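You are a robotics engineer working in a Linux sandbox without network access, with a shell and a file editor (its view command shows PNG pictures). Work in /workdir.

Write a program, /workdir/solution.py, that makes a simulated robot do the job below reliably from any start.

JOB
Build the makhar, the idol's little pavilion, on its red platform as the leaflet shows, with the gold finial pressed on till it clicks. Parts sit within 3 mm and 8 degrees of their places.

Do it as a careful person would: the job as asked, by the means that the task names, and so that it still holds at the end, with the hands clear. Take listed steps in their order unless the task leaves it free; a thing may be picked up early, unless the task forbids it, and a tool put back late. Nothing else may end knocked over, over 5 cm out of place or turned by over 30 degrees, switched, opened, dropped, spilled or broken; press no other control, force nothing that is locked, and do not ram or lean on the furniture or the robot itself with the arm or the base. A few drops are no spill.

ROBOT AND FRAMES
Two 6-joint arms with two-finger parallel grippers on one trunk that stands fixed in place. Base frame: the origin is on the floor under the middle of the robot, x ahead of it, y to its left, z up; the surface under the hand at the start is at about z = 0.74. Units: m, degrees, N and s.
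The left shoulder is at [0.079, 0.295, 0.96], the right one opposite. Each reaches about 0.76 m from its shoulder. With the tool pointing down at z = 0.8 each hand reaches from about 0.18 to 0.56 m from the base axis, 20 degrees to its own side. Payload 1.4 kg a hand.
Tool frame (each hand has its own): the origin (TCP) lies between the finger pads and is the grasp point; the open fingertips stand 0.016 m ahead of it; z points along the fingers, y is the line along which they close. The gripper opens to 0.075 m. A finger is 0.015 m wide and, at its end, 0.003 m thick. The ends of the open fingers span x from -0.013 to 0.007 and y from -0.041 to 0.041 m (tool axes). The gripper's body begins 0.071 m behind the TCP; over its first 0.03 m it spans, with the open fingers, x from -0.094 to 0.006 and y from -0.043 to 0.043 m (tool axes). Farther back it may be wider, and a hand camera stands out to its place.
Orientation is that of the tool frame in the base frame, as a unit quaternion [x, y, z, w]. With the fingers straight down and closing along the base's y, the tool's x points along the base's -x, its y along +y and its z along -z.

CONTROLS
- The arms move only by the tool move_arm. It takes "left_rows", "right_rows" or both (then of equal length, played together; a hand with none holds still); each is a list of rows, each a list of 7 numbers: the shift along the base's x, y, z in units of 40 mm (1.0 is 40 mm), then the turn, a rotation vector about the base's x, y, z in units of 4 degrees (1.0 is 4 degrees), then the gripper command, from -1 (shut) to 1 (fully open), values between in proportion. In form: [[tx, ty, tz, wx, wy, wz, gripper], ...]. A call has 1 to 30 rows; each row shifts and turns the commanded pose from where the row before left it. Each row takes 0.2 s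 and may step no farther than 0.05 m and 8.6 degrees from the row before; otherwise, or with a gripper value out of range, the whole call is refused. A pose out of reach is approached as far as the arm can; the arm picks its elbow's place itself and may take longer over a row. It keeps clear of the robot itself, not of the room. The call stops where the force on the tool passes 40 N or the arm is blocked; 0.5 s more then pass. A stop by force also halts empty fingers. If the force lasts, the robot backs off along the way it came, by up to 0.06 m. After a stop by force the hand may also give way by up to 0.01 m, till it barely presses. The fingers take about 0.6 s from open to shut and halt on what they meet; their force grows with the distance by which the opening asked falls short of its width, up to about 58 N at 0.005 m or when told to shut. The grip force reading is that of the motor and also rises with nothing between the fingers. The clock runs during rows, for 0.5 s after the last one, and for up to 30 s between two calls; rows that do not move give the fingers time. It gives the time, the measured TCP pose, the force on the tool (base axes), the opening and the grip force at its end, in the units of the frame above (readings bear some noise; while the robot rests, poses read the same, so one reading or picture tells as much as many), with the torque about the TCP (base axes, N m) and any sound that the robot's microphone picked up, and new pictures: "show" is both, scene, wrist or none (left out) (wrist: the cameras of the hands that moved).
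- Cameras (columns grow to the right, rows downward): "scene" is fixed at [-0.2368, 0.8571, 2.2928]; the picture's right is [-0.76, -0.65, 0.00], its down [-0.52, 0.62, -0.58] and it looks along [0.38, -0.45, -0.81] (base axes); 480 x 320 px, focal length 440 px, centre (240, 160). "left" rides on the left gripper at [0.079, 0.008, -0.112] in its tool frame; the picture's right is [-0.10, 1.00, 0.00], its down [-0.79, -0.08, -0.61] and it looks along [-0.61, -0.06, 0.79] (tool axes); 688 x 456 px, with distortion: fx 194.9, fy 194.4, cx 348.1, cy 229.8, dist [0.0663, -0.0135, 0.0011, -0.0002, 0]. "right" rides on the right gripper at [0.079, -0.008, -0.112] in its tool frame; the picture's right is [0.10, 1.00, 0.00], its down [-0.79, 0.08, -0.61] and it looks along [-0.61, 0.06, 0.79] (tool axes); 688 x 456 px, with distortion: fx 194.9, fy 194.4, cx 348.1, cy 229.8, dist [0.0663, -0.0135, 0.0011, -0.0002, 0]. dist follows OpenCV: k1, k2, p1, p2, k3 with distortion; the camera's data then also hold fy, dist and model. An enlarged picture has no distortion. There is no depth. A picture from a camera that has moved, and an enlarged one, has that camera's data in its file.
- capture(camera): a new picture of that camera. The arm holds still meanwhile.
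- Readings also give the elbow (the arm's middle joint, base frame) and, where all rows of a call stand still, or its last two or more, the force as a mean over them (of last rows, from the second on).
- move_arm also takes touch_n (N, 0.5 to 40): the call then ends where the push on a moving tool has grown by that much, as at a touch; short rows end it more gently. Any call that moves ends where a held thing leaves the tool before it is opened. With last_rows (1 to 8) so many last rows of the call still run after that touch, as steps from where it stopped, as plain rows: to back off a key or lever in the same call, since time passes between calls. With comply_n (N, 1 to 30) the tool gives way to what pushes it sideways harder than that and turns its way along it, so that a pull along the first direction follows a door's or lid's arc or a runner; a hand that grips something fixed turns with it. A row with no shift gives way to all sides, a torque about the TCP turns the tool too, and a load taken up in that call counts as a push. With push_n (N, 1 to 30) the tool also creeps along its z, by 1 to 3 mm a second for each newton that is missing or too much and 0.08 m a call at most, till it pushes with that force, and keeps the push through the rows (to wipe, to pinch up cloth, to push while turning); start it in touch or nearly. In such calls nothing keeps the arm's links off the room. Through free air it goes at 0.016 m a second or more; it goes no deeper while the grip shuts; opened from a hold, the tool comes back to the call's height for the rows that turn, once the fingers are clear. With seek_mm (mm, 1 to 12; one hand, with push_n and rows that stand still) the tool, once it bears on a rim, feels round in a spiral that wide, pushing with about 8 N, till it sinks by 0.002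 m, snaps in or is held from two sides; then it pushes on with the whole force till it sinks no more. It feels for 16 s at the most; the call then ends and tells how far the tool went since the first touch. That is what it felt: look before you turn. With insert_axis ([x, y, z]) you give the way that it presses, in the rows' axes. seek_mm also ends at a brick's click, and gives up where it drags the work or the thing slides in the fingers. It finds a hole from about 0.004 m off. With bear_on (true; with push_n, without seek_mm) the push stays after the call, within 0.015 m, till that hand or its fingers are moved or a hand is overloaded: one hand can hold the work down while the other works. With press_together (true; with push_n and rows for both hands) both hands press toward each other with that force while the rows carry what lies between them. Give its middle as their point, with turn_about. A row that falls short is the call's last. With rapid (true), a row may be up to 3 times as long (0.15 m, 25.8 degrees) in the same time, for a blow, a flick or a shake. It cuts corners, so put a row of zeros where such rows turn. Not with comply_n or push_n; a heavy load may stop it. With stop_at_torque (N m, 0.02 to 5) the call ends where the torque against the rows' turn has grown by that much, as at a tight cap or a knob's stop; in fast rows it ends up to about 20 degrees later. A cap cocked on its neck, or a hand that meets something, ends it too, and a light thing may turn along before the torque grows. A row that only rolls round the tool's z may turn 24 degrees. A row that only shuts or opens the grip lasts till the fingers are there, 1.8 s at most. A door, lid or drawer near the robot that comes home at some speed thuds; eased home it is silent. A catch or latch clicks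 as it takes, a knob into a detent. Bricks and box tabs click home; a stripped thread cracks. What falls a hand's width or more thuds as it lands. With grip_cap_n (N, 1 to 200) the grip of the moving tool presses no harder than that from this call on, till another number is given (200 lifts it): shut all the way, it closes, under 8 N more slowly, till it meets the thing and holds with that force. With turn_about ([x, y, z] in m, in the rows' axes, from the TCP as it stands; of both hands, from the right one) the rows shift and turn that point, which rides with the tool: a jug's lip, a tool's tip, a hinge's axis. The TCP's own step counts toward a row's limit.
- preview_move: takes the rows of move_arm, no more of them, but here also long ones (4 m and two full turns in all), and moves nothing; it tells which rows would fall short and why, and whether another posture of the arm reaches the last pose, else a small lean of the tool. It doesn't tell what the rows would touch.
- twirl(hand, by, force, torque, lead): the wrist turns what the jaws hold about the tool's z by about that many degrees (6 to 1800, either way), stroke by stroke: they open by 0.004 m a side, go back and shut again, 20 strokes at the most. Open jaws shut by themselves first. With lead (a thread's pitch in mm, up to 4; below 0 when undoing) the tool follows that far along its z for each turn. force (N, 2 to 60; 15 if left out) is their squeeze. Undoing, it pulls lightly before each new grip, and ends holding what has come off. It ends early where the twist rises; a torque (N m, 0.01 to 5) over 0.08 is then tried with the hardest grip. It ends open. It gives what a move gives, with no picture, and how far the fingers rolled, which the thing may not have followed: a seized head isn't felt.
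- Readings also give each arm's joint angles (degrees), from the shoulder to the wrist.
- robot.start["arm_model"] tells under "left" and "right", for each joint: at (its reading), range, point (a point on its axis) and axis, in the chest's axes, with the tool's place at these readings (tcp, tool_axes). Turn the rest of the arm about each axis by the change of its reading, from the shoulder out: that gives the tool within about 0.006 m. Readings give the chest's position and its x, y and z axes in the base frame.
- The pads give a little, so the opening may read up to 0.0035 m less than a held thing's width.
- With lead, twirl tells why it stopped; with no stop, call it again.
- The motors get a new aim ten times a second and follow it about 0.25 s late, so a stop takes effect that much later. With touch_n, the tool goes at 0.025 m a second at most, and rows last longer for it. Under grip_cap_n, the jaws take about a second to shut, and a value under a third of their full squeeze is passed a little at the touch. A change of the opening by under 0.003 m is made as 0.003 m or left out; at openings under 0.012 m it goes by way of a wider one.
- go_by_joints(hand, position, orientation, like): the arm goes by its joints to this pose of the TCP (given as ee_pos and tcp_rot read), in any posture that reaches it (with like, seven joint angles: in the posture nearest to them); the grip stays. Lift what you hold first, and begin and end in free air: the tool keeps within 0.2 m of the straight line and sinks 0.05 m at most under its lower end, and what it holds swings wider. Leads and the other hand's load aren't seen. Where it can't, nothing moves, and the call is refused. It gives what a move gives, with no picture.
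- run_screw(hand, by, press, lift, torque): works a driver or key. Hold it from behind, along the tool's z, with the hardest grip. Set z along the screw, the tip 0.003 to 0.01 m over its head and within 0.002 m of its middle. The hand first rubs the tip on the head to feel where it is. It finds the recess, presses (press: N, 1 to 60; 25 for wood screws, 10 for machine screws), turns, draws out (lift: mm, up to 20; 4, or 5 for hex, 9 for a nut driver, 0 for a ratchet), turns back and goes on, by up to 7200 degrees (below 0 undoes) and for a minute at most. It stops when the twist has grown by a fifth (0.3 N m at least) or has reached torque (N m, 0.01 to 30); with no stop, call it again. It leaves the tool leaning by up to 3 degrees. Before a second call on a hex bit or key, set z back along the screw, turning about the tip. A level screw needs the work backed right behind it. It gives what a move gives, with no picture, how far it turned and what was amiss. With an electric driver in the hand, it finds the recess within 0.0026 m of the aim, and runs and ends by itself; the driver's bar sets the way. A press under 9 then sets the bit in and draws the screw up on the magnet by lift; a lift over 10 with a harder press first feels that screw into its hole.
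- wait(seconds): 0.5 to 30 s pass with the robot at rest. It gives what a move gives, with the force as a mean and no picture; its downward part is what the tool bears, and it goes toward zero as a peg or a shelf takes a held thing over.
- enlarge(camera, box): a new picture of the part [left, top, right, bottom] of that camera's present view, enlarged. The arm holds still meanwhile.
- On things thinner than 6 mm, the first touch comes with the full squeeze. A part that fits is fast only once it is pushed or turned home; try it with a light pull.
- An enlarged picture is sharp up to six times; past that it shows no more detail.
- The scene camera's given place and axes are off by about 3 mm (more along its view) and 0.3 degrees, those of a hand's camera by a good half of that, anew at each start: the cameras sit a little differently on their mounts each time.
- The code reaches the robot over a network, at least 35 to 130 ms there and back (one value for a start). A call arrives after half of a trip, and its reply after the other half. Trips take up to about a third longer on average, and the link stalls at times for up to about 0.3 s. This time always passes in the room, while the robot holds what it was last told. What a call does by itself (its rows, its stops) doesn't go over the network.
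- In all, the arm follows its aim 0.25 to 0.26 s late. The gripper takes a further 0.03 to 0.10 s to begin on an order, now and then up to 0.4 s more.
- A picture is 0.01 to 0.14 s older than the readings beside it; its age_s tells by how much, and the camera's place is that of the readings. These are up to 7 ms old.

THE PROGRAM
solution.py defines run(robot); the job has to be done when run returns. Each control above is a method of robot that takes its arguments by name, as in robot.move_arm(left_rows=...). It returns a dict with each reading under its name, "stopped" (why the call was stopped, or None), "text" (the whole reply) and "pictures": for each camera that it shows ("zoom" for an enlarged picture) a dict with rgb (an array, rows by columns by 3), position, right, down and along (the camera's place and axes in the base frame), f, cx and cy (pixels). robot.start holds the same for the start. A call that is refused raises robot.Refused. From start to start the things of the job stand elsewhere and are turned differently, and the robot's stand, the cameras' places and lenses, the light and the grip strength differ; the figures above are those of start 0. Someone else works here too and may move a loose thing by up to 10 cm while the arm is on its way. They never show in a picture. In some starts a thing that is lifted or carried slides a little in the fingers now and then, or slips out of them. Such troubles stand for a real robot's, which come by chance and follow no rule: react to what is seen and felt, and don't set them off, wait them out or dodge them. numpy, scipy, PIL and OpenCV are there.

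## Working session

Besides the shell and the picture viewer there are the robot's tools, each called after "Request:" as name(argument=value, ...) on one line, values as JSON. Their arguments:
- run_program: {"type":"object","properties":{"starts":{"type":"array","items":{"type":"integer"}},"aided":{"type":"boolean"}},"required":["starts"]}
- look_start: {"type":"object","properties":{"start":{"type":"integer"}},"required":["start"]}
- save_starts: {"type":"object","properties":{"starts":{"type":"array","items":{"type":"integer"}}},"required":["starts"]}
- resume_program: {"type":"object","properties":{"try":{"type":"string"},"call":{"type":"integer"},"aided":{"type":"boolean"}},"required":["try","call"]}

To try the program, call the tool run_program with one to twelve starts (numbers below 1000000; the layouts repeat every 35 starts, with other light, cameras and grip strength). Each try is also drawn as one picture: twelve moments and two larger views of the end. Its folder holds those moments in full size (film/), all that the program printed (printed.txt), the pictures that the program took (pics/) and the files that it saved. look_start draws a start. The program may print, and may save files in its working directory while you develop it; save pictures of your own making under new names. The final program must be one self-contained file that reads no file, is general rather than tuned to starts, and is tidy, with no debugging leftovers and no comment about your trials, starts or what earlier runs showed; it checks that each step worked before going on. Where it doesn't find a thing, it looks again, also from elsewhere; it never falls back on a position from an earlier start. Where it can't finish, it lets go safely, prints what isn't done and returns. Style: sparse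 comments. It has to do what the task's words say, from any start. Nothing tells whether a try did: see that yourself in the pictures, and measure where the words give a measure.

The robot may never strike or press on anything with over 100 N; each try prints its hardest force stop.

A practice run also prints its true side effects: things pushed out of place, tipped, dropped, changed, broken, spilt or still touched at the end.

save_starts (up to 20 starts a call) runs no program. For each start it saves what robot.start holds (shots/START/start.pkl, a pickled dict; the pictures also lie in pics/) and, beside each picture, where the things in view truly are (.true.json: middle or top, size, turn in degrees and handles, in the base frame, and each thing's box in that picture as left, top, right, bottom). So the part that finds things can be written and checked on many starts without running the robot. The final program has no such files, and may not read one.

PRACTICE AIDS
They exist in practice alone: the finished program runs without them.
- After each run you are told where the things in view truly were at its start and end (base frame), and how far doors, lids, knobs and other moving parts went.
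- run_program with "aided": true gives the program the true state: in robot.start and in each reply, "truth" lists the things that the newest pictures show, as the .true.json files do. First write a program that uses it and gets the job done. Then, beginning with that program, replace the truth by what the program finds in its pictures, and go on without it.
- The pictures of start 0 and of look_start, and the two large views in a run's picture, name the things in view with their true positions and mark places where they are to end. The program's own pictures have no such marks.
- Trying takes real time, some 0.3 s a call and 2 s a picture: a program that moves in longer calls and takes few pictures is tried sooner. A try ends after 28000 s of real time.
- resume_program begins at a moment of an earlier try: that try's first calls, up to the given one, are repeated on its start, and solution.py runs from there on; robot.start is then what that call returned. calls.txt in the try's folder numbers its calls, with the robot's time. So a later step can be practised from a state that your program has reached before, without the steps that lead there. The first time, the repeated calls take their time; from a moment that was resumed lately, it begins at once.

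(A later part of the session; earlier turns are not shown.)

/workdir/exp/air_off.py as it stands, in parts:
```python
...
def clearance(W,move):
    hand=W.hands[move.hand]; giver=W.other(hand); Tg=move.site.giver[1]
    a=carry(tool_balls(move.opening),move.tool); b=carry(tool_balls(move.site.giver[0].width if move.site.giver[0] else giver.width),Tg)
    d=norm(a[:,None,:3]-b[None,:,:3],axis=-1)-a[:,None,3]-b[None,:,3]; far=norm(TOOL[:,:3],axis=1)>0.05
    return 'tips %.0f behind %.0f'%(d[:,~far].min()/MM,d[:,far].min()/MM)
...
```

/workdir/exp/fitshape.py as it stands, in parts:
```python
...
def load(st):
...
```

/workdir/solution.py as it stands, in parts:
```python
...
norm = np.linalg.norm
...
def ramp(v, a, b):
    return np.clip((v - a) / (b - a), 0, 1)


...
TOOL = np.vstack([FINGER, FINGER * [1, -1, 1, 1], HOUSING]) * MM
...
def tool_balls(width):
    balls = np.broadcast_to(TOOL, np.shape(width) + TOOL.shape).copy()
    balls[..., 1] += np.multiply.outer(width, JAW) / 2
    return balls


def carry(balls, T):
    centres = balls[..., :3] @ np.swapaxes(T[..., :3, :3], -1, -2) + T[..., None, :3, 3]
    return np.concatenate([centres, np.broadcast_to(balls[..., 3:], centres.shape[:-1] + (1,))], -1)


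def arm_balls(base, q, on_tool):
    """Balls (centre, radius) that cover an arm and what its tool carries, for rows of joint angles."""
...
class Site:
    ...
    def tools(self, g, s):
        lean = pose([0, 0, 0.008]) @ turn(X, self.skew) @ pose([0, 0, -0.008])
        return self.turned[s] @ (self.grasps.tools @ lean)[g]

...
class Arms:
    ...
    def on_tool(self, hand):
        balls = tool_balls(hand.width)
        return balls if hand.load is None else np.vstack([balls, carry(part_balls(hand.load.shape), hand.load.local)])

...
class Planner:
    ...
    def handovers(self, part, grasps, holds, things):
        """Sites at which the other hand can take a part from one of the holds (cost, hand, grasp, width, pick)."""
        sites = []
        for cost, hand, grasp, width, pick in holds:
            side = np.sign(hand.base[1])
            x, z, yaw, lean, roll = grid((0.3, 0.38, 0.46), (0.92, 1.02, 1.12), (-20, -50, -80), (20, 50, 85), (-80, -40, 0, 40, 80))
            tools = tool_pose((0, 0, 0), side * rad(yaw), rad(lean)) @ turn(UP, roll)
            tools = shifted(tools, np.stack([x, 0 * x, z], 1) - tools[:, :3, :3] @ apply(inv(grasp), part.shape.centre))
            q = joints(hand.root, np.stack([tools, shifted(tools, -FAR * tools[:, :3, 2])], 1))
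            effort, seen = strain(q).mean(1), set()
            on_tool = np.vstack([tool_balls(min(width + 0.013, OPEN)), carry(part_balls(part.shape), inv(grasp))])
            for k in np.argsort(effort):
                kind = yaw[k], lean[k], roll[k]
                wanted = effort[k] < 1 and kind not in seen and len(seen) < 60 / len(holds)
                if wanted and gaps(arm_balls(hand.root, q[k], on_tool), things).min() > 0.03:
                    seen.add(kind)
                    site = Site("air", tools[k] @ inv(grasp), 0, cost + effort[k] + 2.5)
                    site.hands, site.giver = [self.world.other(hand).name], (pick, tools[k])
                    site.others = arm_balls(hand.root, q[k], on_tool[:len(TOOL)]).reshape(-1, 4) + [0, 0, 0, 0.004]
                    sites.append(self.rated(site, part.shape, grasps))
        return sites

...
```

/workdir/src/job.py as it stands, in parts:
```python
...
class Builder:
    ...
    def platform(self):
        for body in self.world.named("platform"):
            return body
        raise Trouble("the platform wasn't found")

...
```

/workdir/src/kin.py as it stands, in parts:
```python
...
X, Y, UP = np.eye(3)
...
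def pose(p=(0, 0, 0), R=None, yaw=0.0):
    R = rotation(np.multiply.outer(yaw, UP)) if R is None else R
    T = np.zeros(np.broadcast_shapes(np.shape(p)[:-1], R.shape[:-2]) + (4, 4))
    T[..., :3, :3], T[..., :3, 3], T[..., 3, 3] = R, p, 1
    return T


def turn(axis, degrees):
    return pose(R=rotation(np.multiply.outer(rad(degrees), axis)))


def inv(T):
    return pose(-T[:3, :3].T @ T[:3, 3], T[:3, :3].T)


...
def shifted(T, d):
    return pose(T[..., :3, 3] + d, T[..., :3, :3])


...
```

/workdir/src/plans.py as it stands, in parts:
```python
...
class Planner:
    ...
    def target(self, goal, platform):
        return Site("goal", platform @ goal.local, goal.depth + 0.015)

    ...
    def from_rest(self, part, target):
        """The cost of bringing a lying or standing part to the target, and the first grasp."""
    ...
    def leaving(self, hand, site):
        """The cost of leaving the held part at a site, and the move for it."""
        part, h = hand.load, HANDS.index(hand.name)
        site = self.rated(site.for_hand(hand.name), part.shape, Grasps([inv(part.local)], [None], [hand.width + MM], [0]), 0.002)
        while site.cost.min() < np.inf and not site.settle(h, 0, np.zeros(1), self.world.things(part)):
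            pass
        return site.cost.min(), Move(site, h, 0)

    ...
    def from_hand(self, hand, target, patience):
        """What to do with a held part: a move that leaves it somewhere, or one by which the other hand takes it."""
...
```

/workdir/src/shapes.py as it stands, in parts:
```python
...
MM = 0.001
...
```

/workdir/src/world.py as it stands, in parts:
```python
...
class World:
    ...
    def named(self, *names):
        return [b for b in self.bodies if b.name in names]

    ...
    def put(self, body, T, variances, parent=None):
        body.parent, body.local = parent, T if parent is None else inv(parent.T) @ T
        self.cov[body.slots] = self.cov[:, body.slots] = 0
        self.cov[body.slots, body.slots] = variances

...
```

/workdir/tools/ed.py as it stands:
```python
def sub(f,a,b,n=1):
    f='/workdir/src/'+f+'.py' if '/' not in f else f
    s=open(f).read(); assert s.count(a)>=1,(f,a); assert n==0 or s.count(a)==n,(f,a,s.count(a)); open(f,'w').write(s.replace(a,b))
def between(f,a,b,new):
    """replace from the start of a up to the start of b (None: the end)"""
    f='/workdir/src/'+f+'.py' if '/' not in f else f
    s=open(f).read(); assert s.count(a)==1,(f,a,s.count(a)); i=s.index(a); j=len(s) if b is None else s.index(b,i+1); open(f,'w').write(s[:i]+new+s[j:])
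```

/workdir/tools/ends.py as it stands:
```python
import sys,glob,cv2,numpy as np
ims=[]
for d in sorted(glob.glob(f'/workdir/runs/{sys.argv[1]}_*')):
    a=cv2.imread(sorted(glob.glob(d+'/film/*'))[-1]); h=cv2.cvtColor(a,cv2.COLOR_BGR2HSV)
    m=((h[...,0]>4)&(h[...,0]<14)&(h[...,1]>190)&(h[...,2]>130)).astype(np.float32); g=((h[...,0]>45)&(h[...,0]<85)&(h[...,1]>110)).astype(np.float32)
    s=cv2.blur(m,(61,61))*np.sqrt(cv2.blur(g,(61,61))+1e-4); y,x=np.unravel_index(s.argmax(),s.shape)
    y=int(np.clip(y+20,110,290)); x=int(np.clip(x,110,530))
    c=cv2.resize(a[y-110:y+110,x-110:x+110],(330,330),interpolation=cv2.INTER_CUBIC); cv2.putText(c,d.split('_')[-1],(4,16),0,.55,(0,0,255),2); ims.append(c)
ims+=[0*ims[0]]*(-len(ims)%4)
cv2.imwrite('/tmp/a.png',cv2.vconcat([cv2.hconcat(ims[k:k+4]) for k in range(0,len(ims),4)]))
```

```bash
cd /workdir && PYTHONPATH=tools python - <<'E'
from ed import *
sub('plans','''                    site.others = arm_balls(hand.root, q[k], on_tool[:len(TOOL)]).reshape(-1, 4) + [0, 0, 0, 0.004]
''','''                    site.others = arm_balls(hand.root, q[k], on_tool[:len(TOOL)]).reshape(-1, 4)
                    site.others[:, 3] += 0.004 + 0.008 * ramp(norm(site.others[:, :3] - tools[k, :3, 3], axis=1), 0.02, 0.09)
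''')
sub('plans','''        """Sites at which the other hand can take a part from one of the holds (cost, hand, grasp, width, pick)."""
''','''        """Sites at which the other hand can take a part from one of the holds (cost, hand, grasp, width, pick).
        The hands' turn is uncertain, so they need more room towards the wrists."""
''')
E
R="022_start14 022_start16 022_start21 023_start26 023_start34 027_start71 027_start90 030_start69 038_start141 038_start144 038_start148 038_start153 038_start163 038_start169"; PYTHONPATH=exp:src:$PYTHONPATH OPENBLAS_NUM_THREADS=1 python exp/air_off.py $R > /tmp/air_new.txt; paste -d'\n' /tmp/air_old.txt /tmp/air_new.txt; grep -h -m3 INSERT runs/038_start141/out.txt; grep -E "CHECKPOINT|PICK|INSERT|TROUBLE|PLAN" runs/022_start9/out.txt | head -20 | cut -c1-200
```

```text
022_start14 arch [(4.6, 'tips 32 behind 45'), (4.5, 'tips 32 behind 32')]
022_start14 arch [(4.6, 'tips 32 behind 45'), (4.5, 'tips 32 behind 32')]
022_start16 back panel [(3.5, 'tips 53 behind 18')]
022_start16 back panel [(3.7, 'tips 51 behind 31')]
022_start16 arch [(3.5, 'tips 32 behind 19'), (6.5, 'tips 8 behind 20')]
022_start16 arch [(3.6, 'tips 32 behind 32'), (6.5, 'tips 11 behind 22')]
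022_start21 arch [(4.3, 'tips 31 behind 19'), (4.5, 'tips 32 behind 31')]
022_start21 arch [(4.6, 'tips 31 behind 19'), (4.5, 'tips 32 behind 31')]
023_start26 arch [(4.2, 'tips 32 behind 32'), (4.2, 'tips 32 behind 32')]
023_start26 arch [(4.2, 'tips 32 behind 32'), (4.2, 'tips 32 behind 32')]
023_start34 arch [(6.3, 'tips 11 behind 23'), (6.5, 'tips 11 behind 33')]
023_start34 arch [(6.3, 'tips 11 behind 23'), (6.6, 'tips 11 behind 33')]
027_start71 arch [(5.2, 'tips 34 behind 35'), (5.7, 'tips 30 behind 20')]
027_start71 arch [(5.2, 'tips 34 behind 35'), (5.9, 'tips 32 behind 22')]
027_start90 arch [(6.3, 'tips 13 behind 36'), (9.9, '2 legs')]
027_start90 arch [(6.5, 'tips 13 behind 36'), (9.9, '2 legs')]
027_start90 arch [(5.8, '1 legs')]
027_start90 arch [(5.8, '1 legs')]
030_start69 arch [(6.2, 'tips 11 behind 23'), (6.7, 'tips 33 behind 32')]
030_start69 arch [(6.2, 'tips 11 behind 23'), (6.7, 'tips 33 behind 32')]
038_start141 arch [(5.0, 'tips 12 behind 23'), (5.5, 'tips 30 behind 20')]
038_start141 arch [(5.0, 'tips 12 behind 23'), (5.7, 'tips 32 behind 22')]
038_start144 arch [(4.1, 'tips 31 behind 19'), (4.2, 'tips 48 behind 19')]
038_start144 arch [(4.4, 'tips 31 behind 19'), (4.5, 'tips 48 behind 19')]
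038_start148 back panel [(3.7, 'tips 24 behind 14')]
038_start148 back panel [(3.8, 'tips 50 behind 30')]
038_start148 arch [(5.9, 'tips 11 behind 10'), (5.4, 'tips 53 behind 33')]
038_start148 arch [(5.9, 'tips 12 behind 23'), (5.4, 'tips 53 behind 33')]
038_start153 back panel [(4.0, 'tips 25 behind 26')]
038_start153 back panel [(4.0, 'tips 25 behind 26')]
038_start153 arch [(5.9, 'tips 12 behind 23'), (6.0, 'tips 12 behind 23')]
038_start153 arch [(5.9, 'tips 12 behind 23'), (6.0, 'tips 12 behind 23')]
038_start163 back panel [(3.6, 'tips 24 behind 14')]
038_start163 back panel [(3.7, 'tips 25 behind 26')]
038_start163 arch [(4.5, 'tips 31 behind 19'), (4.7, 'tips 32 behind 44')]
038_start163 arch [(4.8, 'tips 31 behind 19'), (4.7, 'tips 32 behind 44')]
038_start169 arch [(4.1, 'tips 31 behind 19'), (4.1, 'tips 31 behind 19')]
038_start169 arch [(4.4, 'tips 31 behind 19'), (4.4, 'tips 31 behind 19')]
151 INSERT seat right [0.   0.01 0.03] lean 23 [ 28.02  54.91  68.04  36.73 -10.22  25.74]
198 INSERT railing right [-0.08  0.    0.02] lean 30 [ 37.11  57.87  61.01  36.02 -17.53  32.87]
251 INSERT railing right [0.08 0.   0.02] lean 15 [18.89 51.54 69.92 44.11 -4.77 18.15]
110 CHECKPOINT room real 112 cpu 11 sim 46
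110 CHECKPOINT seat real 117 cpu 15 sim 46
110 PLAN seat [0.4]
110 PICK seat right rest [0.35 0.24 0.77] lean 50 grasp [-7.04  0.   19.2 ] [ 0.61  0.   -0.79]
120 INSERT seat right [0.   0.01 0.03] lean 38 [ 44.55  53.28  76.75  15.53 -17.61  24.3 ]
154 CHECKPOINT railing real 188 cpu 16 sim 92
154 PLAN railing [0.4, 0.5]
154 PICK railing right rest [ 0.48 -0.13  0.79] lean 52 grasp [ 0.    7.66 39.14] [-0.   -0.79 -0.61]
164 INSERT railing right [0.08 0.   0.02] lean 52 [ 41.99  60.57  68.82   1.86 -21.27  17.78]
197 CHECKPOINT railing real 252 cpu 17 sim 128
197 PLAN railing [0.3]
197 PICK railing right rest [ 0.49 -0.22  0.8 ] lean 15 grasp [-4.71  0.   47.99] [ 0.26  0.   -0.97]
207 INSERT railing right [-0.08  0.    0.02] lean 15 [ 43.73  55.01  63.15  54.22  13.13 -59.55]
244 CHECKPOINT back panel real 324 cpu 18 sim 173
244 PLAN back panel [0.4]
244 PICK back panel right rest [ 0.53 -0.34  0.84] lean 45 grasp [-6.36  0.   90.12] [ 0.71  0.   -0.71]
254 INSERT back panel right [0.   0.06 0.02] lean 45 [ 50.52  50.14  71.12  19.66 -24.34  27.34]
291 CHECKPOINT pillar real 400 cpu 20 sim 217
291 PLAN pillar [0.2, 0.2, 0.2, 0.2]
291 PICK pillar right rest [ 0.66 -0.11  0.87] lean 60 grasp [-4.96  0.   95.4 ] [ 0.87  0.   -0.5 ]
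```

```bash
cd /workdir && cat > /tmp/r.py <<'E'
from air_off import *
B=load('022_start9',154); W=B.world; P=B.planner
goal=next(g for g in B.goals if not g.part)
part=W.named('railing')[0]
cost,first=P.from_rest(part,P.target(goal,B.platform.T)); put=P.legs[0][1]
print(cost,first.width)
hand=W.hands[first.hand]
for tilt in (0,12,25,-25):
    part.parent=hand; hand.load=part; hand.width=first.width-MM; hand.T=shifted(put.tool,0.03*UP)
    part.local=pose([0,0,.012])@turn(Y,tilt)@pose([0,0,-.012])@inv(first.tool)@first.T
    for shun in (0,1,2):
        hand.shunned=[]
        hand.shunned=[P.leaving(hand,P.target(goal,B.platform.T))[1].tool]*shun
        m=P.from_hand(hand,P.target(goal,B.platform.T),0.4*(1+shun))
        print(tilt,shun,m and (m.site.kind,m.hand,round(m.width/MM),clearance(W,m) if m.site.kind=='air' else ''))
E
PYTHONPATH=exp:src:$PYTHONPATH OPENBLAS_NUM_THREADS=1 python /tmp/r.py; python - <<'E'
import glob,re
rows=[]
for f in sorted(glob.glob('runs/02[2-9]*/out.txt')+glob.glob('runs/03*/out.txt')):
    cur=None
    for l in open(f):
        m=re.match(r'(\d+) INSERT (.*) (left|right) ',l)
        if m: cur=[999,f.split('/')[1],m[2],m[3]]
        elif cur and ' STEP '+cur[3] in l: cur[0]=min(cur[0],float(l.split()[6]))
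        elif cur and re.match(r'\d+ (SEATED|TROUBLE)',l): rows.append((*cur,l[:60].strip())); cur=None
print(len(rows))
for r in sorted(rows)[:12]: print(r)
E
```

```text
0.4315008467056616 0.064
0 0 ('goal', 'right', 64, '')
0 1 ('goal', 'right', 64, '')
0 2 ('goal', 'right', 64, '')
12 0 ('air', 'left', 6, 'tips 5 behind 38')
12 1 ('air', 'left', 6, 'tips 5 behind 38')
12 2 ('air', 'left', 6, 'tips 5 behind 38')
25 0 ('air', 'left', 6, 'tips 5 behind 36')
25 1 ('air', 'left', 6, 'tips 5 behind 36')
25 2 ('air', 'left', 6, 'tips 5 behind 36')
-25 0 ('air', 'left', 6, 'tips 4 behind 40')
-25 1 ('air', 'left', 6, 'tips 4 behind 40')
-25 2 ('air', 'left', 6, 'tips 4 behind 40')
1339
(16.323, '022_start25', 'arch', 'right', '630 SEATED [-1.18 -1.51  2.01 -0.14  0.14 -0.2 ]')
(19.041, '030_start57', 'arch', 'right', '588 SEATED [ 0.59 -0.72 -1.28 -0.22  0.3  -0.2 ]')
(25.284, '022_start9', 'beam', 'left', '494 SEATED [-2.92  1.19 -1.3   0.15  0.54  0.09]')
(26.635, '027_start71', 'back panel', 'right', '286 SEATED [-0.44 -1.06 -0.18 -0.37  0.08 -0.01]')
(27.8, '030_start63', 'corner dome', 'left', '702 SEATED [-1.98  0.32  0.05  0.24  0.5  -0.31]')
(27.821, '023_start13', 'corner dome', 'left', '790 SEATED [ 0.43 -0.18  0.1  -0.14 -0.24 -0.03]')
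(28.036, '027_start62', 'back panel', 'right', '355 SEATED [-0.46 -1.2  -0.45 -0.31  0.11  0.  ]')
(28.331, '030_start52', 'arch', 'right', '717 SEATED [ 0.02 -0.76 -0.64 -0.08  0.02  0.08]')
(28.963, '022_start33', 'beam', 'right', '547 SEATED [ 1.45  1.04  0.43  0.24 -0.3  -0.13]')
(29.843, '023_start34', 'beam', 'right', '547 SEATED [ 1.16  0.12 -0.14  0.18 -0.35 -0.07]')
(31.302, '030_start60', 'arch', 'right', '628 SEATED [-0.55 -1.33 -1.97 -0.47  0.38 -0.15]')
(31.767, '038_start141', 'back panel', 'right', '318 SEATED [ 0.15 -1.24 -0.16 -0.41 -0.05  0.28]')
```

```bash
cd /workdir && PYTHONPATH=tools python - <<'E'
from ed import *
sub('plans','''site.others = arm_balls(hand.root, q[k], on_tool[:len(TOOL)]).reshape(-1, 4)
''','''site.others = np.vstack([carry(tool_balls(width), tools[k]), *arm_balls(hand.root, q[k], on_tool[:len(TOOL)])])
''')
E
export PYTHONPATH=exp:src:$PYTHONPATH OPENBLAS_NUM_THREADS=1; python /tmp/r.py | awk 'NR%3==2'
R="022_start14 022_start16 022_start21 023_start26 023_start34 027_start71 027_start90 030_start69 038_start141 038_start144 038_start148 038_start153 038_start163 038_start169"; python exp/air_off.py $R > /tmp/air_new2.txt; diff /tmp/air_new.txt /tmp/air_new2.txt; python tools/build.py && python tools/lint.py; diff solution.py keep/solution038.py; cp solution.py keep/solution046.py; cp -r src keep/src046
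```

```text
0 0 ('goal', 'right', 64, '')
12 0 ('air', 'left', 6, 'tips 13 behind 41')
25 0 ('air', 'left', 6, 'tips 11 behind 40')
-25 0 ('air', 'left', 6, 'tips 13 behind 42')
2537 lines
unused globals []
unused methods []
unread attributes []
defined twice []
long [] suspicious []
1873,1874c1873
<         """Sites at which the other hand can take a part from one of the holds (cost, hand, grasp, width, pick).
<         The hands' turn is uncertain, so they need more room towards the wrists."""
---
>         """Sites at which the other hand can take a part from one of the holds (cost, hand, grasp, width, pick)."""
1891,1892c1890
<                     site.others = np.vstack([carry(tool_balls(width), tools[k]), *arm_balls(hand.root, q[k], on_tool[:len(TOOL)])])
<                     site.others[:, 3] += 0.004 + 0.008 * ramp(norm(site.others[:, :3] - tools[k, :3, 3], axis=1), 0.02, 0.09)
---
>                     site.others = arm_balls(hand.root, q[k], on_tool[:len(TOOL)]).reshape(-1, 4) + [0, 0, 0, 0.004]
```

Request:
run_program(starts=[281,287,289,293,294,296,300,301,303,306,307,314])

```text
start 281: the program ran to its end; ended at 1159 s after 1126 calls; force stops 0; side effects: none; picture: runs/046_start281/film.png
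truly, at the start (base frame, m): red platform middle [0.545, -0.043, 0.759], turned -90.0 degrees; yellow seat middle [0.309, 0.131, 0.761], turned 59.0 degrees; green back panel middle [0.483, -0.435, 0.812], turned 0.0 degrees; green railing middle [0.438, -0.225, 0.779], turned -90.0 degrees; green railing middle [0.438, -0.325, 0.779], turned -90.0 degrees; cream pillar middle [0.61, -0.445, 0.859], turned -90.0 degrees; cream pillar middle [0.61, -0.365, 0.859], turned -90.0 degrees; cream pillar middle [0.61, -0.285, 0.859], turned -90.0 degrees; cream pillar middle [0.61, -0.205, 0.859], turned -90.0 degrees; red beam middle [0.334, -0.275, 0.766], turned -90.0 degrees; orange arch middle [0.493, -0.28, 0.783], turned -90.0 degrees; red beam middle [0.388, -0.275, 0.766], turned -90.0 degrees; orange arch middle [0.549, -0.28, 0.783], turned -90.0 degrees; red roof middle [0.543, 0.215, 0.794], turned -90.0 degrees; yellow corner dome middle [0.46, 0.452, 0.756], turned -25.0 degrees; yellow corner dome middle [0.297, 0.422, 0.756], turned -64.0 degrees
truly, at the end (base frame, m): red platform middle [0.512, -0.062, 0.759], turned -90.0 degrees; yellow seat middle [0.517, -0.062, 0.777], turned 0.0 degrees; green back panel middle [0.567, -0.062, 0.816], turned 90.0 degrees; green railing middle [0.512, 0.016, 0.783], turned -180.0 degrees; green railing middle [0.512, -0.14, 0.783], turned 0.0 degrees; cream pillar middle [0.567, 0.016, 0.857], turned -60.0 degrees; cream pillar middle [0.457, -0.14, 0.857], turned -30.0 degrees; cream pillar middle [0.567, -0.14, 0.857], turned -75.0 degrees; cream pillar middle [0.457, 0.016, 0.857], turned -74.0 degrees; red beam middle [0.512, 0.016, 0.924], turned 0.0 degrees; orange arch middle [0.567, -0.062, 0.915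], turned -90.0 degrees; red beam middle [0.512, -0.14, 0.924], turned -180.0 degrees; orange arch middle [0.457, -0.062, 0.915], turned -90.0 degrees; red roof middle [0.511, -0.062, 0.984], turned -90.0 degrees; yellow corner dome middle [0.566, 0.017, 0.964], turned -31.0 degrees; yellow corner dome middle [0.456, 0.016, 0.964], turned 100.0 degrees
Finished: every part is in its place and the finial clicked.

start 287: the program ran to its end; ended at 1178 s after 1134 calls; force stops 0; side effects: none; picture: runs/046_start287/film.png
truly, at the start (base frame, m): red platform middle [0.472, -0.083, 0.759], turned -86.0 degrees; yellow seat middle [0.278, 0.089, 0.761], turned -107.0 degrees; green back panel middle [0.433, -0.485, 0.812], turned 0.0 degrees; green railing middle [0.388, -0.275, 0.779], turned -90.0 degrees; green railing middle [0.388, -0.375, 0.779], turned -90.0 degrees; cream pillar middle [0.56, -0.495, 0.859], turned -90.0 degrees; cream pillar middle [0.56, -0.415, 0.859], turned -90.0 degrees; cream pillar middle [0.56, -0.335, 0.859], turned -90.0 degrees; cream pillar middle [0.56, -0.255, 0.859], turned -90.0 degrees; red beam middle [0.284, -0.325, 0.766], turned -90.0 degrees; orange arch middle [0.443, -0.33, 0.783], turned -90.0 degrees; red beam middle [0.338, -0.325, 0.766], turned -90.0 degrees; orange arch middle [0.499, -0.33, 0.783], turned -90.0 degrees; red roof middle [0.493, 0.165, 0.794], turned -90.0 degrees; yellow corner dome middle [0.354, 0.401, 0.756], turned 110.0 degrees; yellow corner dome middle [0.309, 0.333, 0.768], turned 17.0 degrees
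truly, at the end (base frame, m): red platform middle [0.472, -0.083, 0.759], turned -85.0 degrees; yellow seat middle [0.477, -0.083, 0.777], turned -85.0 degrees; green back panel middle [0.527, -0.079, 0.816], turned 95.0 degrees; green railing middle [0.478, -0.161, 0.783], turned -175.0 degrees; green railing middle [0.466, -0.006, 0.783], turned 4.0 degrees; cream pillar middle [0.521, -0.001, 0.857], turned -55.0 degrees; cream pillar middle [0.533, -0.157, 0.857], turned -56.0 degrees; cream pillar middle [0.423, -0.166, 0.857], turned -116.0 degrees; cream pillar middle [0.411, -0.01, 0.857], turned -85.0 degrees; red beam middle [0.478, -0.161, 0.924], turned -175.0 degrees; orange arch middle [0.527, -0.079, 0.915], turned -85.0 degrees; red beam middle [0.466, -0.006, 0.924], turned 5.0 degrees; orange arch middle [0.418, -0.088, 0.915], turned -85.0 degrees; red roof middle [0.472, -0.084, 0.984], turned -86.0 degrees; yellow corner dome middle [0.412, -0.01, 0.964], turned 124.0 degrees; yellow corner dome middle [0.533, -0.157, 0.964], turned -18.0 degrees
Finished: every part is in its place and the finial clicked.

start 289: the program ran to its end; ended at 1082 s after 1101 calls; force stops 0; side effects: none; picture: runs/046_start289/film.png
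truly, at the start (base frame, m): red platform middle [0.482, 0.07, 0.759], turned 15.0 degrees; yellow seat middle [0.355, 0.246, 0.76], turned 57.0 degrees; green back panel middle [0.533, -0.335, 0.812], turned 0.0 degrees; green railing middle [0.488, -0.125, 0.779], turned -90.0 degrees; green railing middle [0.488, -0.225, 0.779], turned -90.0 degrees; cream pillar middle [0.66, -0.345, 0.859], turned -90.0 degrees; cream pillar middle [0.66, -0.265, 0.859], turned -90.0 degrees; cream pillar middle [0.66, -0.185, 0.859], turned -90.0 degrees; cream pillar middle [0.66, -0.105, 0.859], turned -90.0 degrees; red beam middle [0.384, -0.175, 0.766], turned -90.0 degrees; orange arch middle [0.422, -0.288, 0.765], turned 4.0 degrees; red beam middle [0.438, -0.175, 0.766], turned -90.0 degrees; orange arch middle [0.599, -0.18, 0.783], turned -90.0 degrees; red roof middle [0.593, 0.315, 0.794], turned -90.0 degrees; yellow corner dome middle [0.576, 0.45, 0.768], turned 160.0 degrees; yellow corner dome middle [0.394, 0.472, 0.768], turned 67.0 degrees
truly, at the end (base frame, m): red platform middle [0.482, 0.069, 0.759], turned 15.0 degrees; yellow seat middle [0.481, 0.074, 0.777], turned 15.0 degrees; green back panel middle [0.468, 0.123, 0.816], turned 15.0 degrees; green railing middle [0.558, 0.089, 0.783], turned -75.0 degrees; green railing middle [0.407, 0.049, 0.783], turned 105.0 degrees; cream pillar middle [0.421, -0.004, 0.857], turned -73.0 degrees; cream pillar middle [0.572, 0.036, 0.857], turned -60.0 degrees; cream pillar middle [0.393, 0.102, 0.857], turned -60.0 degrees; cream pillar middle [0.543, 0.143, 0.857], turned -37.0 degrees; red beam middle [0.557, 0.089, 0.924], turned -75.0 degrees; orange arch middle [0.496, 0.016, 0.915],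 turned -165.0 degrees; red beam middle [0.407, 0.049, 0.924], turned -75.0 degrees; orange arch middle [0.468, 0.122, 0.915], turned -165.0 degrees; red roof middle [0.483, 0.07, 0.984], turned -165.0 degrees; yellow corner dome middle [0.572, 0.036, 0.964], turned 95.0 degrees; yellow corner dome middle [0.421, -0.004, 0.964], turned 165.0 degrees
Finished: every part is in its place and the finial clicked.

start 293: the program ran to its end; ended at 1009 s after 1053 calls; force stops 0; side effects: none; picture: runs/046_start293/film.png
truly, at the start (base frame, m): red platform middle [0.527, 0.056, 0.759], turned -88.0 degrees; yellow seat middle [0.353, 0.24, 0.761], turned -90.0 degrees; green back panel middle [0.483, -0.335, 0.812], turned 0.0 degrees; green railing middle [0.438, -0.125, 0.779], turned -90.0 degrees; green railing middle [0.438, -0.225, 0.779], turned -90.0 degrees; cream pillar middle [0.61, -0.345, 0.859], turned -90.0 degrees; cream pillar middle [0.61, -0.265, 0.859], turned -90.0 degrees; cream pillar middle [0.61, -0.185, 0.859], turned -90.0 degrees; cream pillar middle [0.61, -0.105, 0.859], turned -90.0 degrees; red beam middle [0.334, -0.175, 0.766], turned -90.0 degrees; orange arch middle [0.493, -0.18, 0.783], turned -90.0 degrees; red beam middle [0.388, -0.175, 0.766], turned -90.0 degrees; orange arch middle [0.549, -0.18, 0.783], turned -90.0 degrees; red roof middle [0.543, 0.315, 0.794], turned -90.0 degrees; yellow corner dome middle [0.354, 0.487, 0.768], turned 0.0 degrees; yellow corner dome middle [0.51, 0.558, 0.756], turned -109.0 degrees
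truly, at the end (base frame, m): red platform middle [0.526, 0.056, 0.759], turned -88.0 degrees; yellow seat middle [0.532, 0.057, 0.777], turned -178.0 degrees; green back panel middle [0.581, 0.058, 0.816], turned 92.0 degrees; green railing middle [0.524, 0.134, 0.783], turned 2.0 degrees; green railing middle [0.529, -0.022, 0.783], turned -178.0 degrees; cream pillar middle [0.469, 0.132, 0.857], turned -43.0 degrees; cream pillar middle [0.474, -0.024, 0.857], turned -42.0 degrees; cream pillar middle [0.584, -0.02, 0.857], turned -60.0 degrees; cream pillar middle [0.579, 0.136, 0.857], turned -42.0 degrees; red beam middle [0.523, 0.134, 0.924], turned 2.0 degrees; orange arch middle [0.582, 0.058, 0.915], turned -88.0 degrees; red beam middle [0.529, -0.022, 0.924], turned -178.0 degrees; orange arch middle [0.472, 0.054, 0.915], turned -88.0 degrees; red roof middle [0.526, 0.057, 0.984], turned -88.0 degrees; yellow corner dome middle [0.469, 0.132, 0.964], turned 126.0 degrees; yellow corner dome middle [0.578, 0.136, 0.964], turned -177.0 degrees
Finished: every part is in its place and the finial clicked.

start 294: the program ran to its end; ended at 1041 s after 1065 calls; force stops 0; side effects: none; picture: runs/046_start294/film.png
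truly, at the start (base frame, m): red platform middle [0.508, 0.016, 0.759], turned -88.0 degrees; yellow seat middle [0.294, 0.188, 0.758], turned 58.0 degrees; green back panel middle [0.483, -0.385, 0.812], turned 0.0 degrees; green railing middle [0.438, -0.175, 0.779], turned -90.0 degrees; green railing middle [0.438, -0.275, 0.779], turned -90.0 degrees; cream pillar middle [0.61, -0.395, 0.859], turned -90.0 degrees; cream pillar middle [0.61, -0.315, 0.859], turned -90.0 degrees; cream pillar middle [0.61, -0.235, 0.859], turned -90.0 degrees; cream pillar middle [0.61, -0.155, 0.859], turned -90.0 degrees; red beam middle [0.334, -0.225, 0.766], turned -90.0 degrees; orange arch middle [0.493, -0.23, 0.783], turned -90.0 degrees; red beam middle [0.388, -0.225, 0.766], turned -90.0 degrees; orange arch middle [0.549, -0.23, 0.783], turned -90.0 degrees; red roof middle [0.543, 0.265, 0.794], turned -90.0 degrees; yellow corner dome middle [0.477, 0.466, 0.756], turned -98.0 degrees; yellow corner dome middle [0.409, 0.379, 0.768], turned 5.0 degrees
truly, at the end (base frame, m): red platform middle [0.508, 0.016, 0.759], turned -88.0 degrees; yellow seat middle [0.513, 0.016, 0.777], turned 2.0 degrees; green back panel middle [0.563, 0.018, 0.816], turned 92.0 degrees; green railing middle [0.505, 0.094, 0.783], turned 2.0 degrees; green railing middle [0.511, -0.062, 0.783], turned 2.0 degrees; cream pillar middle [0.45, 0.092, 0.857], turned -28.0 degrees; cream pillar middle [0.565, -0.06, 0.857], turned -58.0 degrees; cream pillar middle [0.456, -0.064, 0.857], turned -27.0 degrees; cream pillar middle [0.56, 0.096, 0.857], turned -88.0 degrees; red beam middle [0.505, 0.093, 0.924], turned 2.0 degrees; orange arch middle [0.453, 0.013, 0.915], turned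 -88.0 degrees; red beam middle [0.511, -0.062, 0.924], turned -178.0 degrees; orange arch middle [0.563, 0.017, 0.915], turned -88.0 degrees; red roof middle [0.507, 0.016, 0.984], turned -88.0 degrees; yellow corner dome middle [0.45, 0.092, 0.964], turned -116.0 degrees; yellow corner dome middle [0.566, -0.06, 0.964], turned 38.0 degrees
Finished: every part is in its place and the finial clicked.

start 296: the program ran to its end; ended at 1091 s after 1085 calls; force stops 0; side effects: none; picture: runs/046_start296/film.png
truly, at the start (base frame, m): red platform middle [0.465, 0.125, 0.759], turned -14.0 degrees; yellow seat middle [0.393, 0.296, 0.761], turned 80.0 degrees; green back panel middle [0.533, -0.285, 0.812], turned 0.0 degrees; green railing middle [0.488, -0.075, 0.779], turned -90.0 degrees; green railing middle [0.488, -0.175, 0.779], turned -90.0 degrees; cream pillar middle [0.66, -0.295, 0.859], turned -90.0 degrees; cream pillar middle [0.66, -0.215, 0.859], turned -90.0 degrees; cream pillar middle [0.66, -0.135, 0.859], turned -90.0 degrees; cream pillar middle [0.66, -0.055, 0.859], turned -90.0 degrees; red beam middle [0.384, -0.125, 0.766], turned -90.0 degrees; orange arch middle [0.543, -0.13, 0.783], turned -90.0 degrees; red beam middle [0.438, -0.125, 0.766], turned -90.0 degrees; orange arch middle [0.599, -0.13, 0.783], turned -90.0 degrees; red roof middle [0.593, 0.365, 0.794], turned -90.0 degrees; yellow corner dome middle [0.432, 0.608, 0.756], turned 18.0 degrees; yellow corner dome middle [0.569, 0.598, 0.756], turned 158.0 degrees
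truly, at the end (base frame, m): red platform middle [0.465, 0.125, 0.759], turned -14.0 degrees; yellow seat middle [0.466, 0.13, 0.777], turned 76.0 degrees; green back panel middle [0.478, 0.179, 0.816], turned 166.0 degrees; green railing middle [0.54, 0.106, 0.783], turned -104.0 degrees; green railing middle [0.389, 0.144, 0.783], turned -104.0 degrees; cream pillar middle [0.554, 0.16, 0.857], turned -29.0 degrees; cream pillar middle [0.402, 0.198, 0.857], turned -44.0 degrees; cream pillar middle [0.527, 0.053, 0.857], turned -75.0 degrees; cream pillar middle [0.376, 0.091, 0.857], turned -74.0 degrees; red beam middle [0.54, 0.107, 0.924], turned -104.0 degrees; orange arch middle [0.478, 0.178, 0.915], turned -14.0 degrees; red beam middle [0.389, 0.145, 0.924], turned -104.0 degrees; orange arch middle [0.451, 0.072, 0.915], turned 166.0 degrees; red roof middle [0.465, 0.125, 0.984], turned 166.0 degrees; yellow corner dome middle [0.375, 0.091, 0.964], turned -71.0 degrees; yellow corner dome middle [0.554, 0.16, 0.964], turned 105.0 degrees
Finished: every part is in its place and the finial clicked.

start 300: the program ran to its end; ended at 1142 s after 1188 calls; force stops 1, the hardest at 40 N; side effects: none; picture: runs/046_start300/film.png
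truly, at the start (base frame, m): red platform middle [0.558, 0.109, 0.759], turned -95.0 degrees; yellow seat middle [0.403, 0.29, 0.761], turned -90.0 degrees; green back panel middle [0.512, -0.282, 0.812], turned -1.0 degrees; green railing middle [0.469, -0.072, 0.779], turned -91.0 degrees; green railing middle [0.468, -0.172, 0.779], turned -91.0 degrees; cream pillar middle [0.639, -0.294, 0.859], turned -91.0 degrees; cream pillar middle [0.64, -0.214, 0.859], turned -91.0 degrees; cream pillar middle [0.64, -0.134, 0.859], turned -91.0 degrees; cream pillar middle [0.641, -0.054, 0.859], turned -91.0 degrees; red beam middle [0.364, -0.121, 0.766], turned -91.0 degrees; orange arch middle [0.523, -0.128, 0.783], turned -91.0 degrees; red beam middle [0.418, -0.122, 0.766], turned -91.0 degrees; orange arch middle [0.727, -0.208, 0.766], turned -78.0 degrees; red roof middle [0.593, 0.365, 0.794], turned -90.0 degrees; yellow corner dome middle [0.38, 0.583, 0.756], turned -61.0 degrees; yellow corner dome middle [0.386, 0.514, 0.768], turned 129.0 degrees
truly, at the end (base frame, m): red platform middle [0.525, 0.091, 0.759], turned -95.0 degrees; yellow seat middle [0.53, 0.09, 0.777], turned -95.0 degrees; green back panel middle [0.58, 0.087, 0.816], turned 85.0 degrees; green railing middle [0.532, 0.169, 0.783], turned -5.0 degrees; green railing middle [0.519, 0.013, 0.783], turned -5.0 degrees; cream pillar middle [0.574, 0.009, 0.857], turned -64.0 degrees; cream pillar middle [0.464, 0.017, 0.857], turned -64.0 degrees; cream pillar middle [0.477, 0.173, 0.857], turned -67.0 degrees; cream pillar middle [0.587, 0.164, 0.857], turned -80.0 degrees; red beam middle [0.532, 0.169, 0.924], turned -5.0 degrees; orange arch middle [0.58, 0.086, 0.915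], turned -95.0 degrees; red beam middle [0.519, 0.013, 0.924], turned -5.0 degrees; orange arch middle [0.47, 0.095, 0.915], turned -95.0 degrees; red roof middle [0.525, 0.091, 0.984], turned -95.0 degrees; yellow corner dome middle [0.587, 0.164, 0.964], turned -117.0 degrees; yellow corner dome middle [0.464, 0.017, 0.964], turned -143.0 degrees
Finished: every part is in its place and the finial clicked.

start 301: the program ran to its end; ended at 1432 s after 1308 calls; force stops 0; side effects: none; picture: runs/046_start301/film.png
truly, at the start (base frame, m): red platform middle [0.498, -0.036, 0.759], turned -85.0 degrees; yellow seat middle [0.299, 0.144, 0.759], turned 32.0 degrees; green back panel middle [0.483, -0.435, 0.812], turned 0.0 degrees; green railing middle [0.438, -0.225, 0.779], turned -90.0 degrees; green railing middle [0.438, -0.325, 0.779], turned -90.0 degrees; cream pillar middle [0.61, -0.445, 0.859], turned -90.0 degrees; cream pillar middle [0.61, -0.365, 0.859], turned -90.0 degrees; cream pillar middle [0.61, -0.285, 0.859], turned -90.0 degrees; cream pillar middle [0.61, -0.205, 0.859], turned -90.0 degrees; red beam middle [0.334, -0.275, 0.766], turned -90.0 degrees; orange arch middle [0.493, -0.28, 0.783], turned -90.0 degrees; red beam middle [0.388, -0.275, 0.766], turned -90.0 degrees; orange arch middle [0.549, -0.28, 0.783], turned -90.0 degrees; red roof middle [0.543, 0.215, 0.794], turned -90.0 degrees; yellow corner dome middle [0.499, 0.359, 0.768], turned -105.0 degrees; yellow corner dome middle [0.362, 0.433, 0.756], turned -128.0 degrees
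truly, at the end (base frame, m): red platform middle [0.498, -0.036, 0.759], turned -85.0 degrees; yellow seat middle [0.503, -0.035, 0.777], turned -85.0 degrees; green back panel middle [0.553, -0.031, 0.816], turned 95.0 degrees; green railing middle [0.492, 0.042, 0.783], turned -175.0 degrees; green railing middle [0.505, -0.114, 0.783], turned 5.0 degrees; cream pillar middle [0.546, 0.047, 0.857], turned -58.0 degrees; cream pillar middle [0.45, -0.118, 0.857], turned -26.0 degrees; cream pillar middle [0.56, -0.109, 0.857], turned -70.0 degrees; cream pillar middle [0.437, 0.037, 0.857], turned -55.0 degrees; red beam middle [0.505, -0.113, 0.924], turned 5.0 degrees; orange arch middle [0.444, -0.04, 0.915], turned -85.0 degrees; red beam middle [0.491, 0.043, 0.924], turned -175.0 degrees; orange arch middle [0.553, -0.031, 0.915], turned -85.0 degrees; red roof middle [0.497, -0.036, 0.984], turned -85.0 degrees; yellow corner dome middle [0.546, 0.047, 0.964], turned -128.0 degrees; yellow corner dome middle [0.56, -0.109, 0.964], turned -146.0 degrees
Finished: every part is in its place and the finial clicked.

start 303: the program ran to its end; ended at 1129 s after 1125 calls; force stops 0; side effects: none; picture: runs/046_start303/film.png
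truly, at the start (base frame, m): red platform middle [0.514, 0.002, 0.759], turned -85.0 degrees; yellow seat middle [0.291, 0.199, 0.757], turned 29.0 degrees; green back panel middle [0.483, -0.385, 0.812], turned 0.0 degrees; green railing middle [0.438, -0.175, 0.779], turned -90.0 degrees; green railing middle [0.438, -0.275, 0.779], turned -90.0 degrees; cream pillar middle [0.61, -0.395, 0.859], turned -90.0 degrees; cream pillar middle [0.61, -0.315, 0.859], turned -90.0 degrees; cream pillar middle [0.61, -0.235, 0.859], turned -90.0 degrees; cream pillar middle [0.61, -0.155, 0.859], turned -90.0 degrees; red beam middle [0.334, -0.225, 0.766], turned -90.0 degrees; orange arch middle [0.493, -0.23, 0.783], turned -90.0 degrees; red beam middle [0.388, -0.225, 0.766], turned -90.0 degrees; orange arch middle [0.549, -0.23, 0.783], turned -90.0 degrees; red roof middle [0.543, 0.265, 0.794], turned -90.0 degrees; yellow corner dome middle [0.287, 0.409, 0.756], turned 100.0 degrees; yellow corner dome middle [0.406, 0.361, 0.768], turned -154.0 degrees
truly, at the end (base frame, m): red platform middle [0.513, 0.002, 0.759], turned -85.0 degrees; yellow seat middle [0.518, 0.002, 0.777], turned -84.0 degrees; green back panel middle [0.568, 0.007, 0.816], turned 95.0 degrees; green railing middle [0.506, 0.079, 0.783], turned 5.0 degrees; green railing middle [0.521, -0.076, 0.783], turned 5.0 degrees; cream pillar middle [0.451, 0.074, 0.857], turned -25.0 degrees; cream pillar middle [0.575, -0.071, 0.857], turned -70.0 degrees; cream pillar middle [0.466, -0.081, 0.857], turned -25.0 degrees; cream pillar middle [0.561, 0.084, 0.857], turned -86.0 degrees; red beam middle [0.506, 0.08, 0.924], turned 5.0 degrees; orange arch middle [0.459, -0.003, 0.915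], turned -84.0 degrees; red beam middle [0.521, -0.076, 0.924], turned -175.0 degrees; orange arch middle [0.568, 0.006, 0.915], turned -85.0 degrees; red roof middle [0.513, 0.002, 0.984], turned -85.0 degrees; yellow corner dome middle [0.575, -0.071, 0.964], turned -33.0 degrees; yellow corner dome middle [0.451, 0.075, 0.964], turned -10.0 degrees
Finished: every part is in its place and the finial clicked.

start 306: the program ran to its end; ended at 1013 s after 1047 calls; force stops 0; side effects: none; picture: runs/046_start306/film.png
truly, at the start (base frame, m): red platform middle [0.508, 0.008, 0.759], turned -85.0 degrees; yellow seat middle [0.331, 0.201, 0.761], turned 10.0 degrees; green back panel middle [0.483, -0.385, 0.812], turned 0.0 degrees; green railing middle [0.438, -0.175, 0.779], turned -90.0 degrees; green railing middle [0.438, -0.275, 0.779], turned -90.0 degrees; cream pillar middle [0.61, -0.395, 0.859], turned -90.0 degrees; cream pillar middle [0.61, -0.315, 0.859], turned -90.0 degrees; cream pillar middle [0.61, -0.235, 0.859], turned -90.0 degrees; cream pillar middle [0.61, -0.155, 0.859], turned -90.0 degrees; red beam middle [0.334, -0.225, 0.766], turned -90.0 degrees; orange arch middle [0.493, -0.23, 0.783], turned -90.0 degrees; red beam middle [0.388, -0.225, 0.766], turned -90.0 degrees; orange arch middle [0.549, -0.23, 0.783], turned -90.0 degrees; red roof middle [0.543, 0.265, 0.794], turned -90.0 degrees; yellow corner dome middle [0.489, 0.499, 0.756], turned -18.0 degrees; yellow corner dome middle [0.378, 0.483, 0.756], turned 3.0 degrees
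truly, at the end (base frame, m): red platform middle [0.508, 0.008, 0.759], turned -85.0 degrees; yellow seat middle [0.513, 0.008, 0.777], turned -85.0 degrees; green back panel middle [0.563, 0.013, 0.816], turned 95.0 degrees; green railing middle [0.502, 0.085, 0.783], turned 5.0 degrees; green railing middle [0.515, -0.07, 0.783], turned 5.0 degrees; cream pillar middle [0.446, 0.08, 0.857], turned -23.0 degrees; cream pillar middle [0.57, -0.065, 0.857], turned -71.0 degrees; cream pillar middle [0.46, -0.075, 0.857], turned -99.0 degrees; cream pillar middle [0.555, 0.09, 0.857], turned -86.0 degrees; red beam middle [0.501, 0.085, 0.924], turned 5.0 degrees; orange arch middle [0.453, 0.003, 0.915], turned -85.0 degrees; red beam middle [0.515, -0.07, 0.924], turned -175.0 degrees; orange arch middle [0.562, 0.013, 0.915], turned -85.0 degrees; red roof middle [0.508, 0.008, 0.984], turned -85.0 degrees; yellow corner dome middle [0.46, -0.075, 0.964], turned -94.0 degrees; yellow corner dome middle [0.446, 0.08, 0.964], turned -3.0 degrees
Finished: every part is in its place and the finial clicked.

start 307: the program ran to its end; ended at 1025 s after 1069 calls; force stops 0; side effects: none; picture: runs/046_start307/film.png
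truly, at the start (base frame, m): red platform middle [0.497, 0.109, 0.759], turned -86.0 degrees; yellow seat middle [0.353, 0.29, 0.761], turned -90.0 degrees; green back panel middle [0.483, -0.285, 0.812], turned 0.0 degrees; green railing middle [0.438, -0.075, 0.779], turned -90.0 degrees; green railing middle [0.438, -0.175, 0.779], turned -90.0 degrees; cream pillar middle [0.61, -0.295, 0.859], turned -90.0 degrees; cream pillar middle [0.61, -0.215, 0.859], turned -90.0 degrees; cream pillar middle [0.61, -0.135, 0.859], turned -90.0 degrees; cream pillar middle [0.61, -0.055, 0.859], turned -90.0 degrees; red beam middle [0.334, -0.125, 0.766], turned -90.0 degrees; orange arch middle [0.493, -0.13, 0.783], turned -90.0 degrees; red beam middle [0.388, -0.125, 0.766], turned -90.0 degrees; orange arch middle [0.549, -0.13, 0.783], turned -90.0 degrees; red roof middle [0.543, 0.365, 0.794], turned -90.0 degrees; yellow corner dome middle [0.511, 0.608, 0.756], turned -179.0 degrees; yellow corner dome middle [0.418, 0.454, 0.768], turned 24.0 degrees
truly, at the end (base frame, m): red platform middle [0.497, 0.109, 0.759], turned -86.0 degrees; yellow seat middle [0.502, 0.109, 0.777], turned 4.0 degrees; green back panel middle [0.552, 0.112, 0.816], turned 94.0 degrees; green railing middle [0.492, 0.186, 0.783], turned 4.0 degrees; green railing middle [0.503, 0.031, 0.783], turned 4.0 degrees; cream pillar middle [0.557, 0.035, 0.857], turned -56.0 degrees; cream pillar middle [0.448, 0.027, 0.857], turned -74.0 degrees; cream pillar middle [0.437, 0.183, 0.857], turned -53.0 degrees; cream pillar middle [0.547, 0.19, 0.857], turned -71.0 degrees; red beam middle [0.492, 0.186, 0.924], turned 4.0 degrees; orange arch middle [0.442, 0.105, 0.915], turned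 -86.0 degrees; red beam middle [0.502, 0.031, 0.924], turned 4.0 degrees; orange arch middle [0.552, 0.113, 0.915], turned -86.0 degrees; red roof middle [0.497, 0.11, 0.984], turned -86.0 degrees; yellow corner dome middle [0.557, 0.035, 0.964], turned 141.0 degrees; yellow corner dome middle [0.448, 0.028, 0.964], turned -27.0 degrees
Finished: every part is in its place and the finial clicked.

start 314: the program ran to its end; ended at 1068 s after 1098 calls; force stops 0; side effects: none; picture: runs/046_start314/film.png
truly, at the start (base frame, m): red platform middle [0.532, -0.094, 0.759], turned -95.0 degrees; yellow seat middle [0.353, 0.09, 0.761], turned -90.0 degrees; green back panel middle [0.483, -0.485, 0.812], turned 0.0 degrees; green railing middle [0.438, -0.275, 0.779], turned -90.0 degrees; green railing middle [0.438, -0.375, 0.779], turned -90.0 degrees; cream pillar middle [0.61, -0.495, 0.859], turned -90.0 degrees; cream pillar middle [0.61, -0.415, 0.859], turned -90.0 degrees; cream pillar middle [0.61, -0.335, 0.859], turned -90.0 degrees; cream pillar middle [0.61, -0.255, 0.859], turned -90.0 degrees; red beam middle [0.334, -0.325, 0.766], turned -90.0 degrees; orange arch middle [0.493, -0.33, 0.783], turned -90.0 degrees; red beam middle [0.388, -0.325, 0.766], turned -90.0 degrees; orange arch middle [0.549, -0.33, 0.783], turned -90.0 degrees; red roof middle [0.543, 0.165, 0.794], turned -90.0 degrees; yellow corner dome middle [0.49, 0.363, 0.756], turned -2.0 degrees; yellow corner dome middle [0.534, 0.359, 0.756], turned 103.0 degrees
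truly, at the end (base frame, m): red platform middle [0.531, -0.094, 0.759], turned -96.0 degrees; yellow seat middle [0.536, -0.094, 0.777], turned 175.0 degrees; green back panel middle [0.585, -0.099, 0.816], turned 85.0 degrees; green railing middle [0.523, -0.172, 0.783], turned 174.0 degrees; green railing middle [0.538, -0.017, 0.783], turned -6.0 degrees; cream pillar middle [0.483, -0.011, 0.857], turned -37.0 degrees; cream pillar middle [0.593, -0.022, 0.857], turned -65.0 degrees; cream pillar middle [0.578, -0.177, 0.857], turned -80.0 degrees; cream pillar middle [0.468, -0.166, 0.857], turned -110.0 degrees; red beam middle [0.539, -0.016, 0.924], turned -6.0 degrees; orange arch middle [0.586, -0.1, 0.915], turned 84.0 degrees; red beam middle [0.524, -0.172, 0.924], turned -6.0 degrees; orange arch middle [0.476, -0.089, 0.915], turned -96.0 degrees; red roof middle [0.53, -0.094, 0.984], turned -96.0 degrees; yellow corner dome middle [0.484, -0.011, 0.964], turned -113.0 degrees; yellow corner dome middle [0.593, -0.022, 0.964], turned 140.0 degrees
Finished: every part is in its place and the finial clicked.
```

```bash
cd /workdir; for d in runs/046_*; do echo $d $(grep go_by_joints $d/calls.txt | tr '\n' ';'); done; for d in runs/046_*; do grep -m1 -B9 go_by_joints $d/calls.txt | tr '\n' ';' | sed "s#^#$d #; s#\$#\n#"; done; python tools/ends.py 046
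```

```text
runs/046_start281
runs/046_start287 961 994.9 s go_by_joints;981 1017.1 s go_by_joints;
runs/046_start289 745 710.1 s go_by_joints;753 722.5 s go_by_joints;
runs/046_start293
runs/046_start294
runs/046_start296
runs/046_start300 122 51.1 s go_by_joints;130 55.9 s go_by_joints;724 686.5 s go_by_joints;733 692.0 s go_by_joints;
runs/046_start301
runs/046_start303 942 947.6 s go_by_joints;948 953.3 s go_by_joints;
runs/046_start306
runs/046_start307 125 71.3 s go_by_joints;171 112.4 s go_by_joints;
runs/046_start314
runs/046_start287 952 977.9 s enlarge;953 978.2 s preview_move;954 983.2 s move_arm;955 983.5 s preview_move;956 988.5 s move_arm;957 988.7 s preview_move;958 990.8 s move_arm;959 991.0 s preview_move;960 994.0 s move_arm;961 994.9 s go_by_joints;
runs/046_start289 736 695.8 s move_arm;737 697.0 s move_arm;738 698.4 s move_arm;739 698.5 s enlarge;740 699.5 s move_arm;741 699.9 s preview_move;742 706.4 s move_arm;743 706.5 s preview_move;744 709.3 s move_arm;745 710.1 s go_by_joints;
runs/046_start300 113 44.6 s move_arm;114 44.7 s enlarge;115 44.8 s enlarge;116 44.8 s enlarge;117 44.9 s preview_move;118 46.9 s move_arm;119 46.9 s enlarge;120 47.0 s preview_move;121 50.4 s move_arm;122 51.1 s go_by_joints;
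runs/046_start303 933 935.7 s move_arm;934 937.1 s move_arm;935 937.2 s enlarge;936 937.5 s preview_move;937 941.5 s move_arm;938 941.8 s preview_move;939 943.6 s move_arm;940 943.8 s preview_move;941 946.8 s move_arm;942 947.6 s go_by_joints;
runs/046_start307 116 64.6 s enlarge;117 64.9 s preview_move;118 66.8 s move_arm;119 66.9 s enlarge;120 67.0 s enlarge;121 67.1 s enlarge;122 67.5 s enlarge;123 68.0 s preview_move;124 70.5 s move_arm;125 71.3 s go_by_joints;
```

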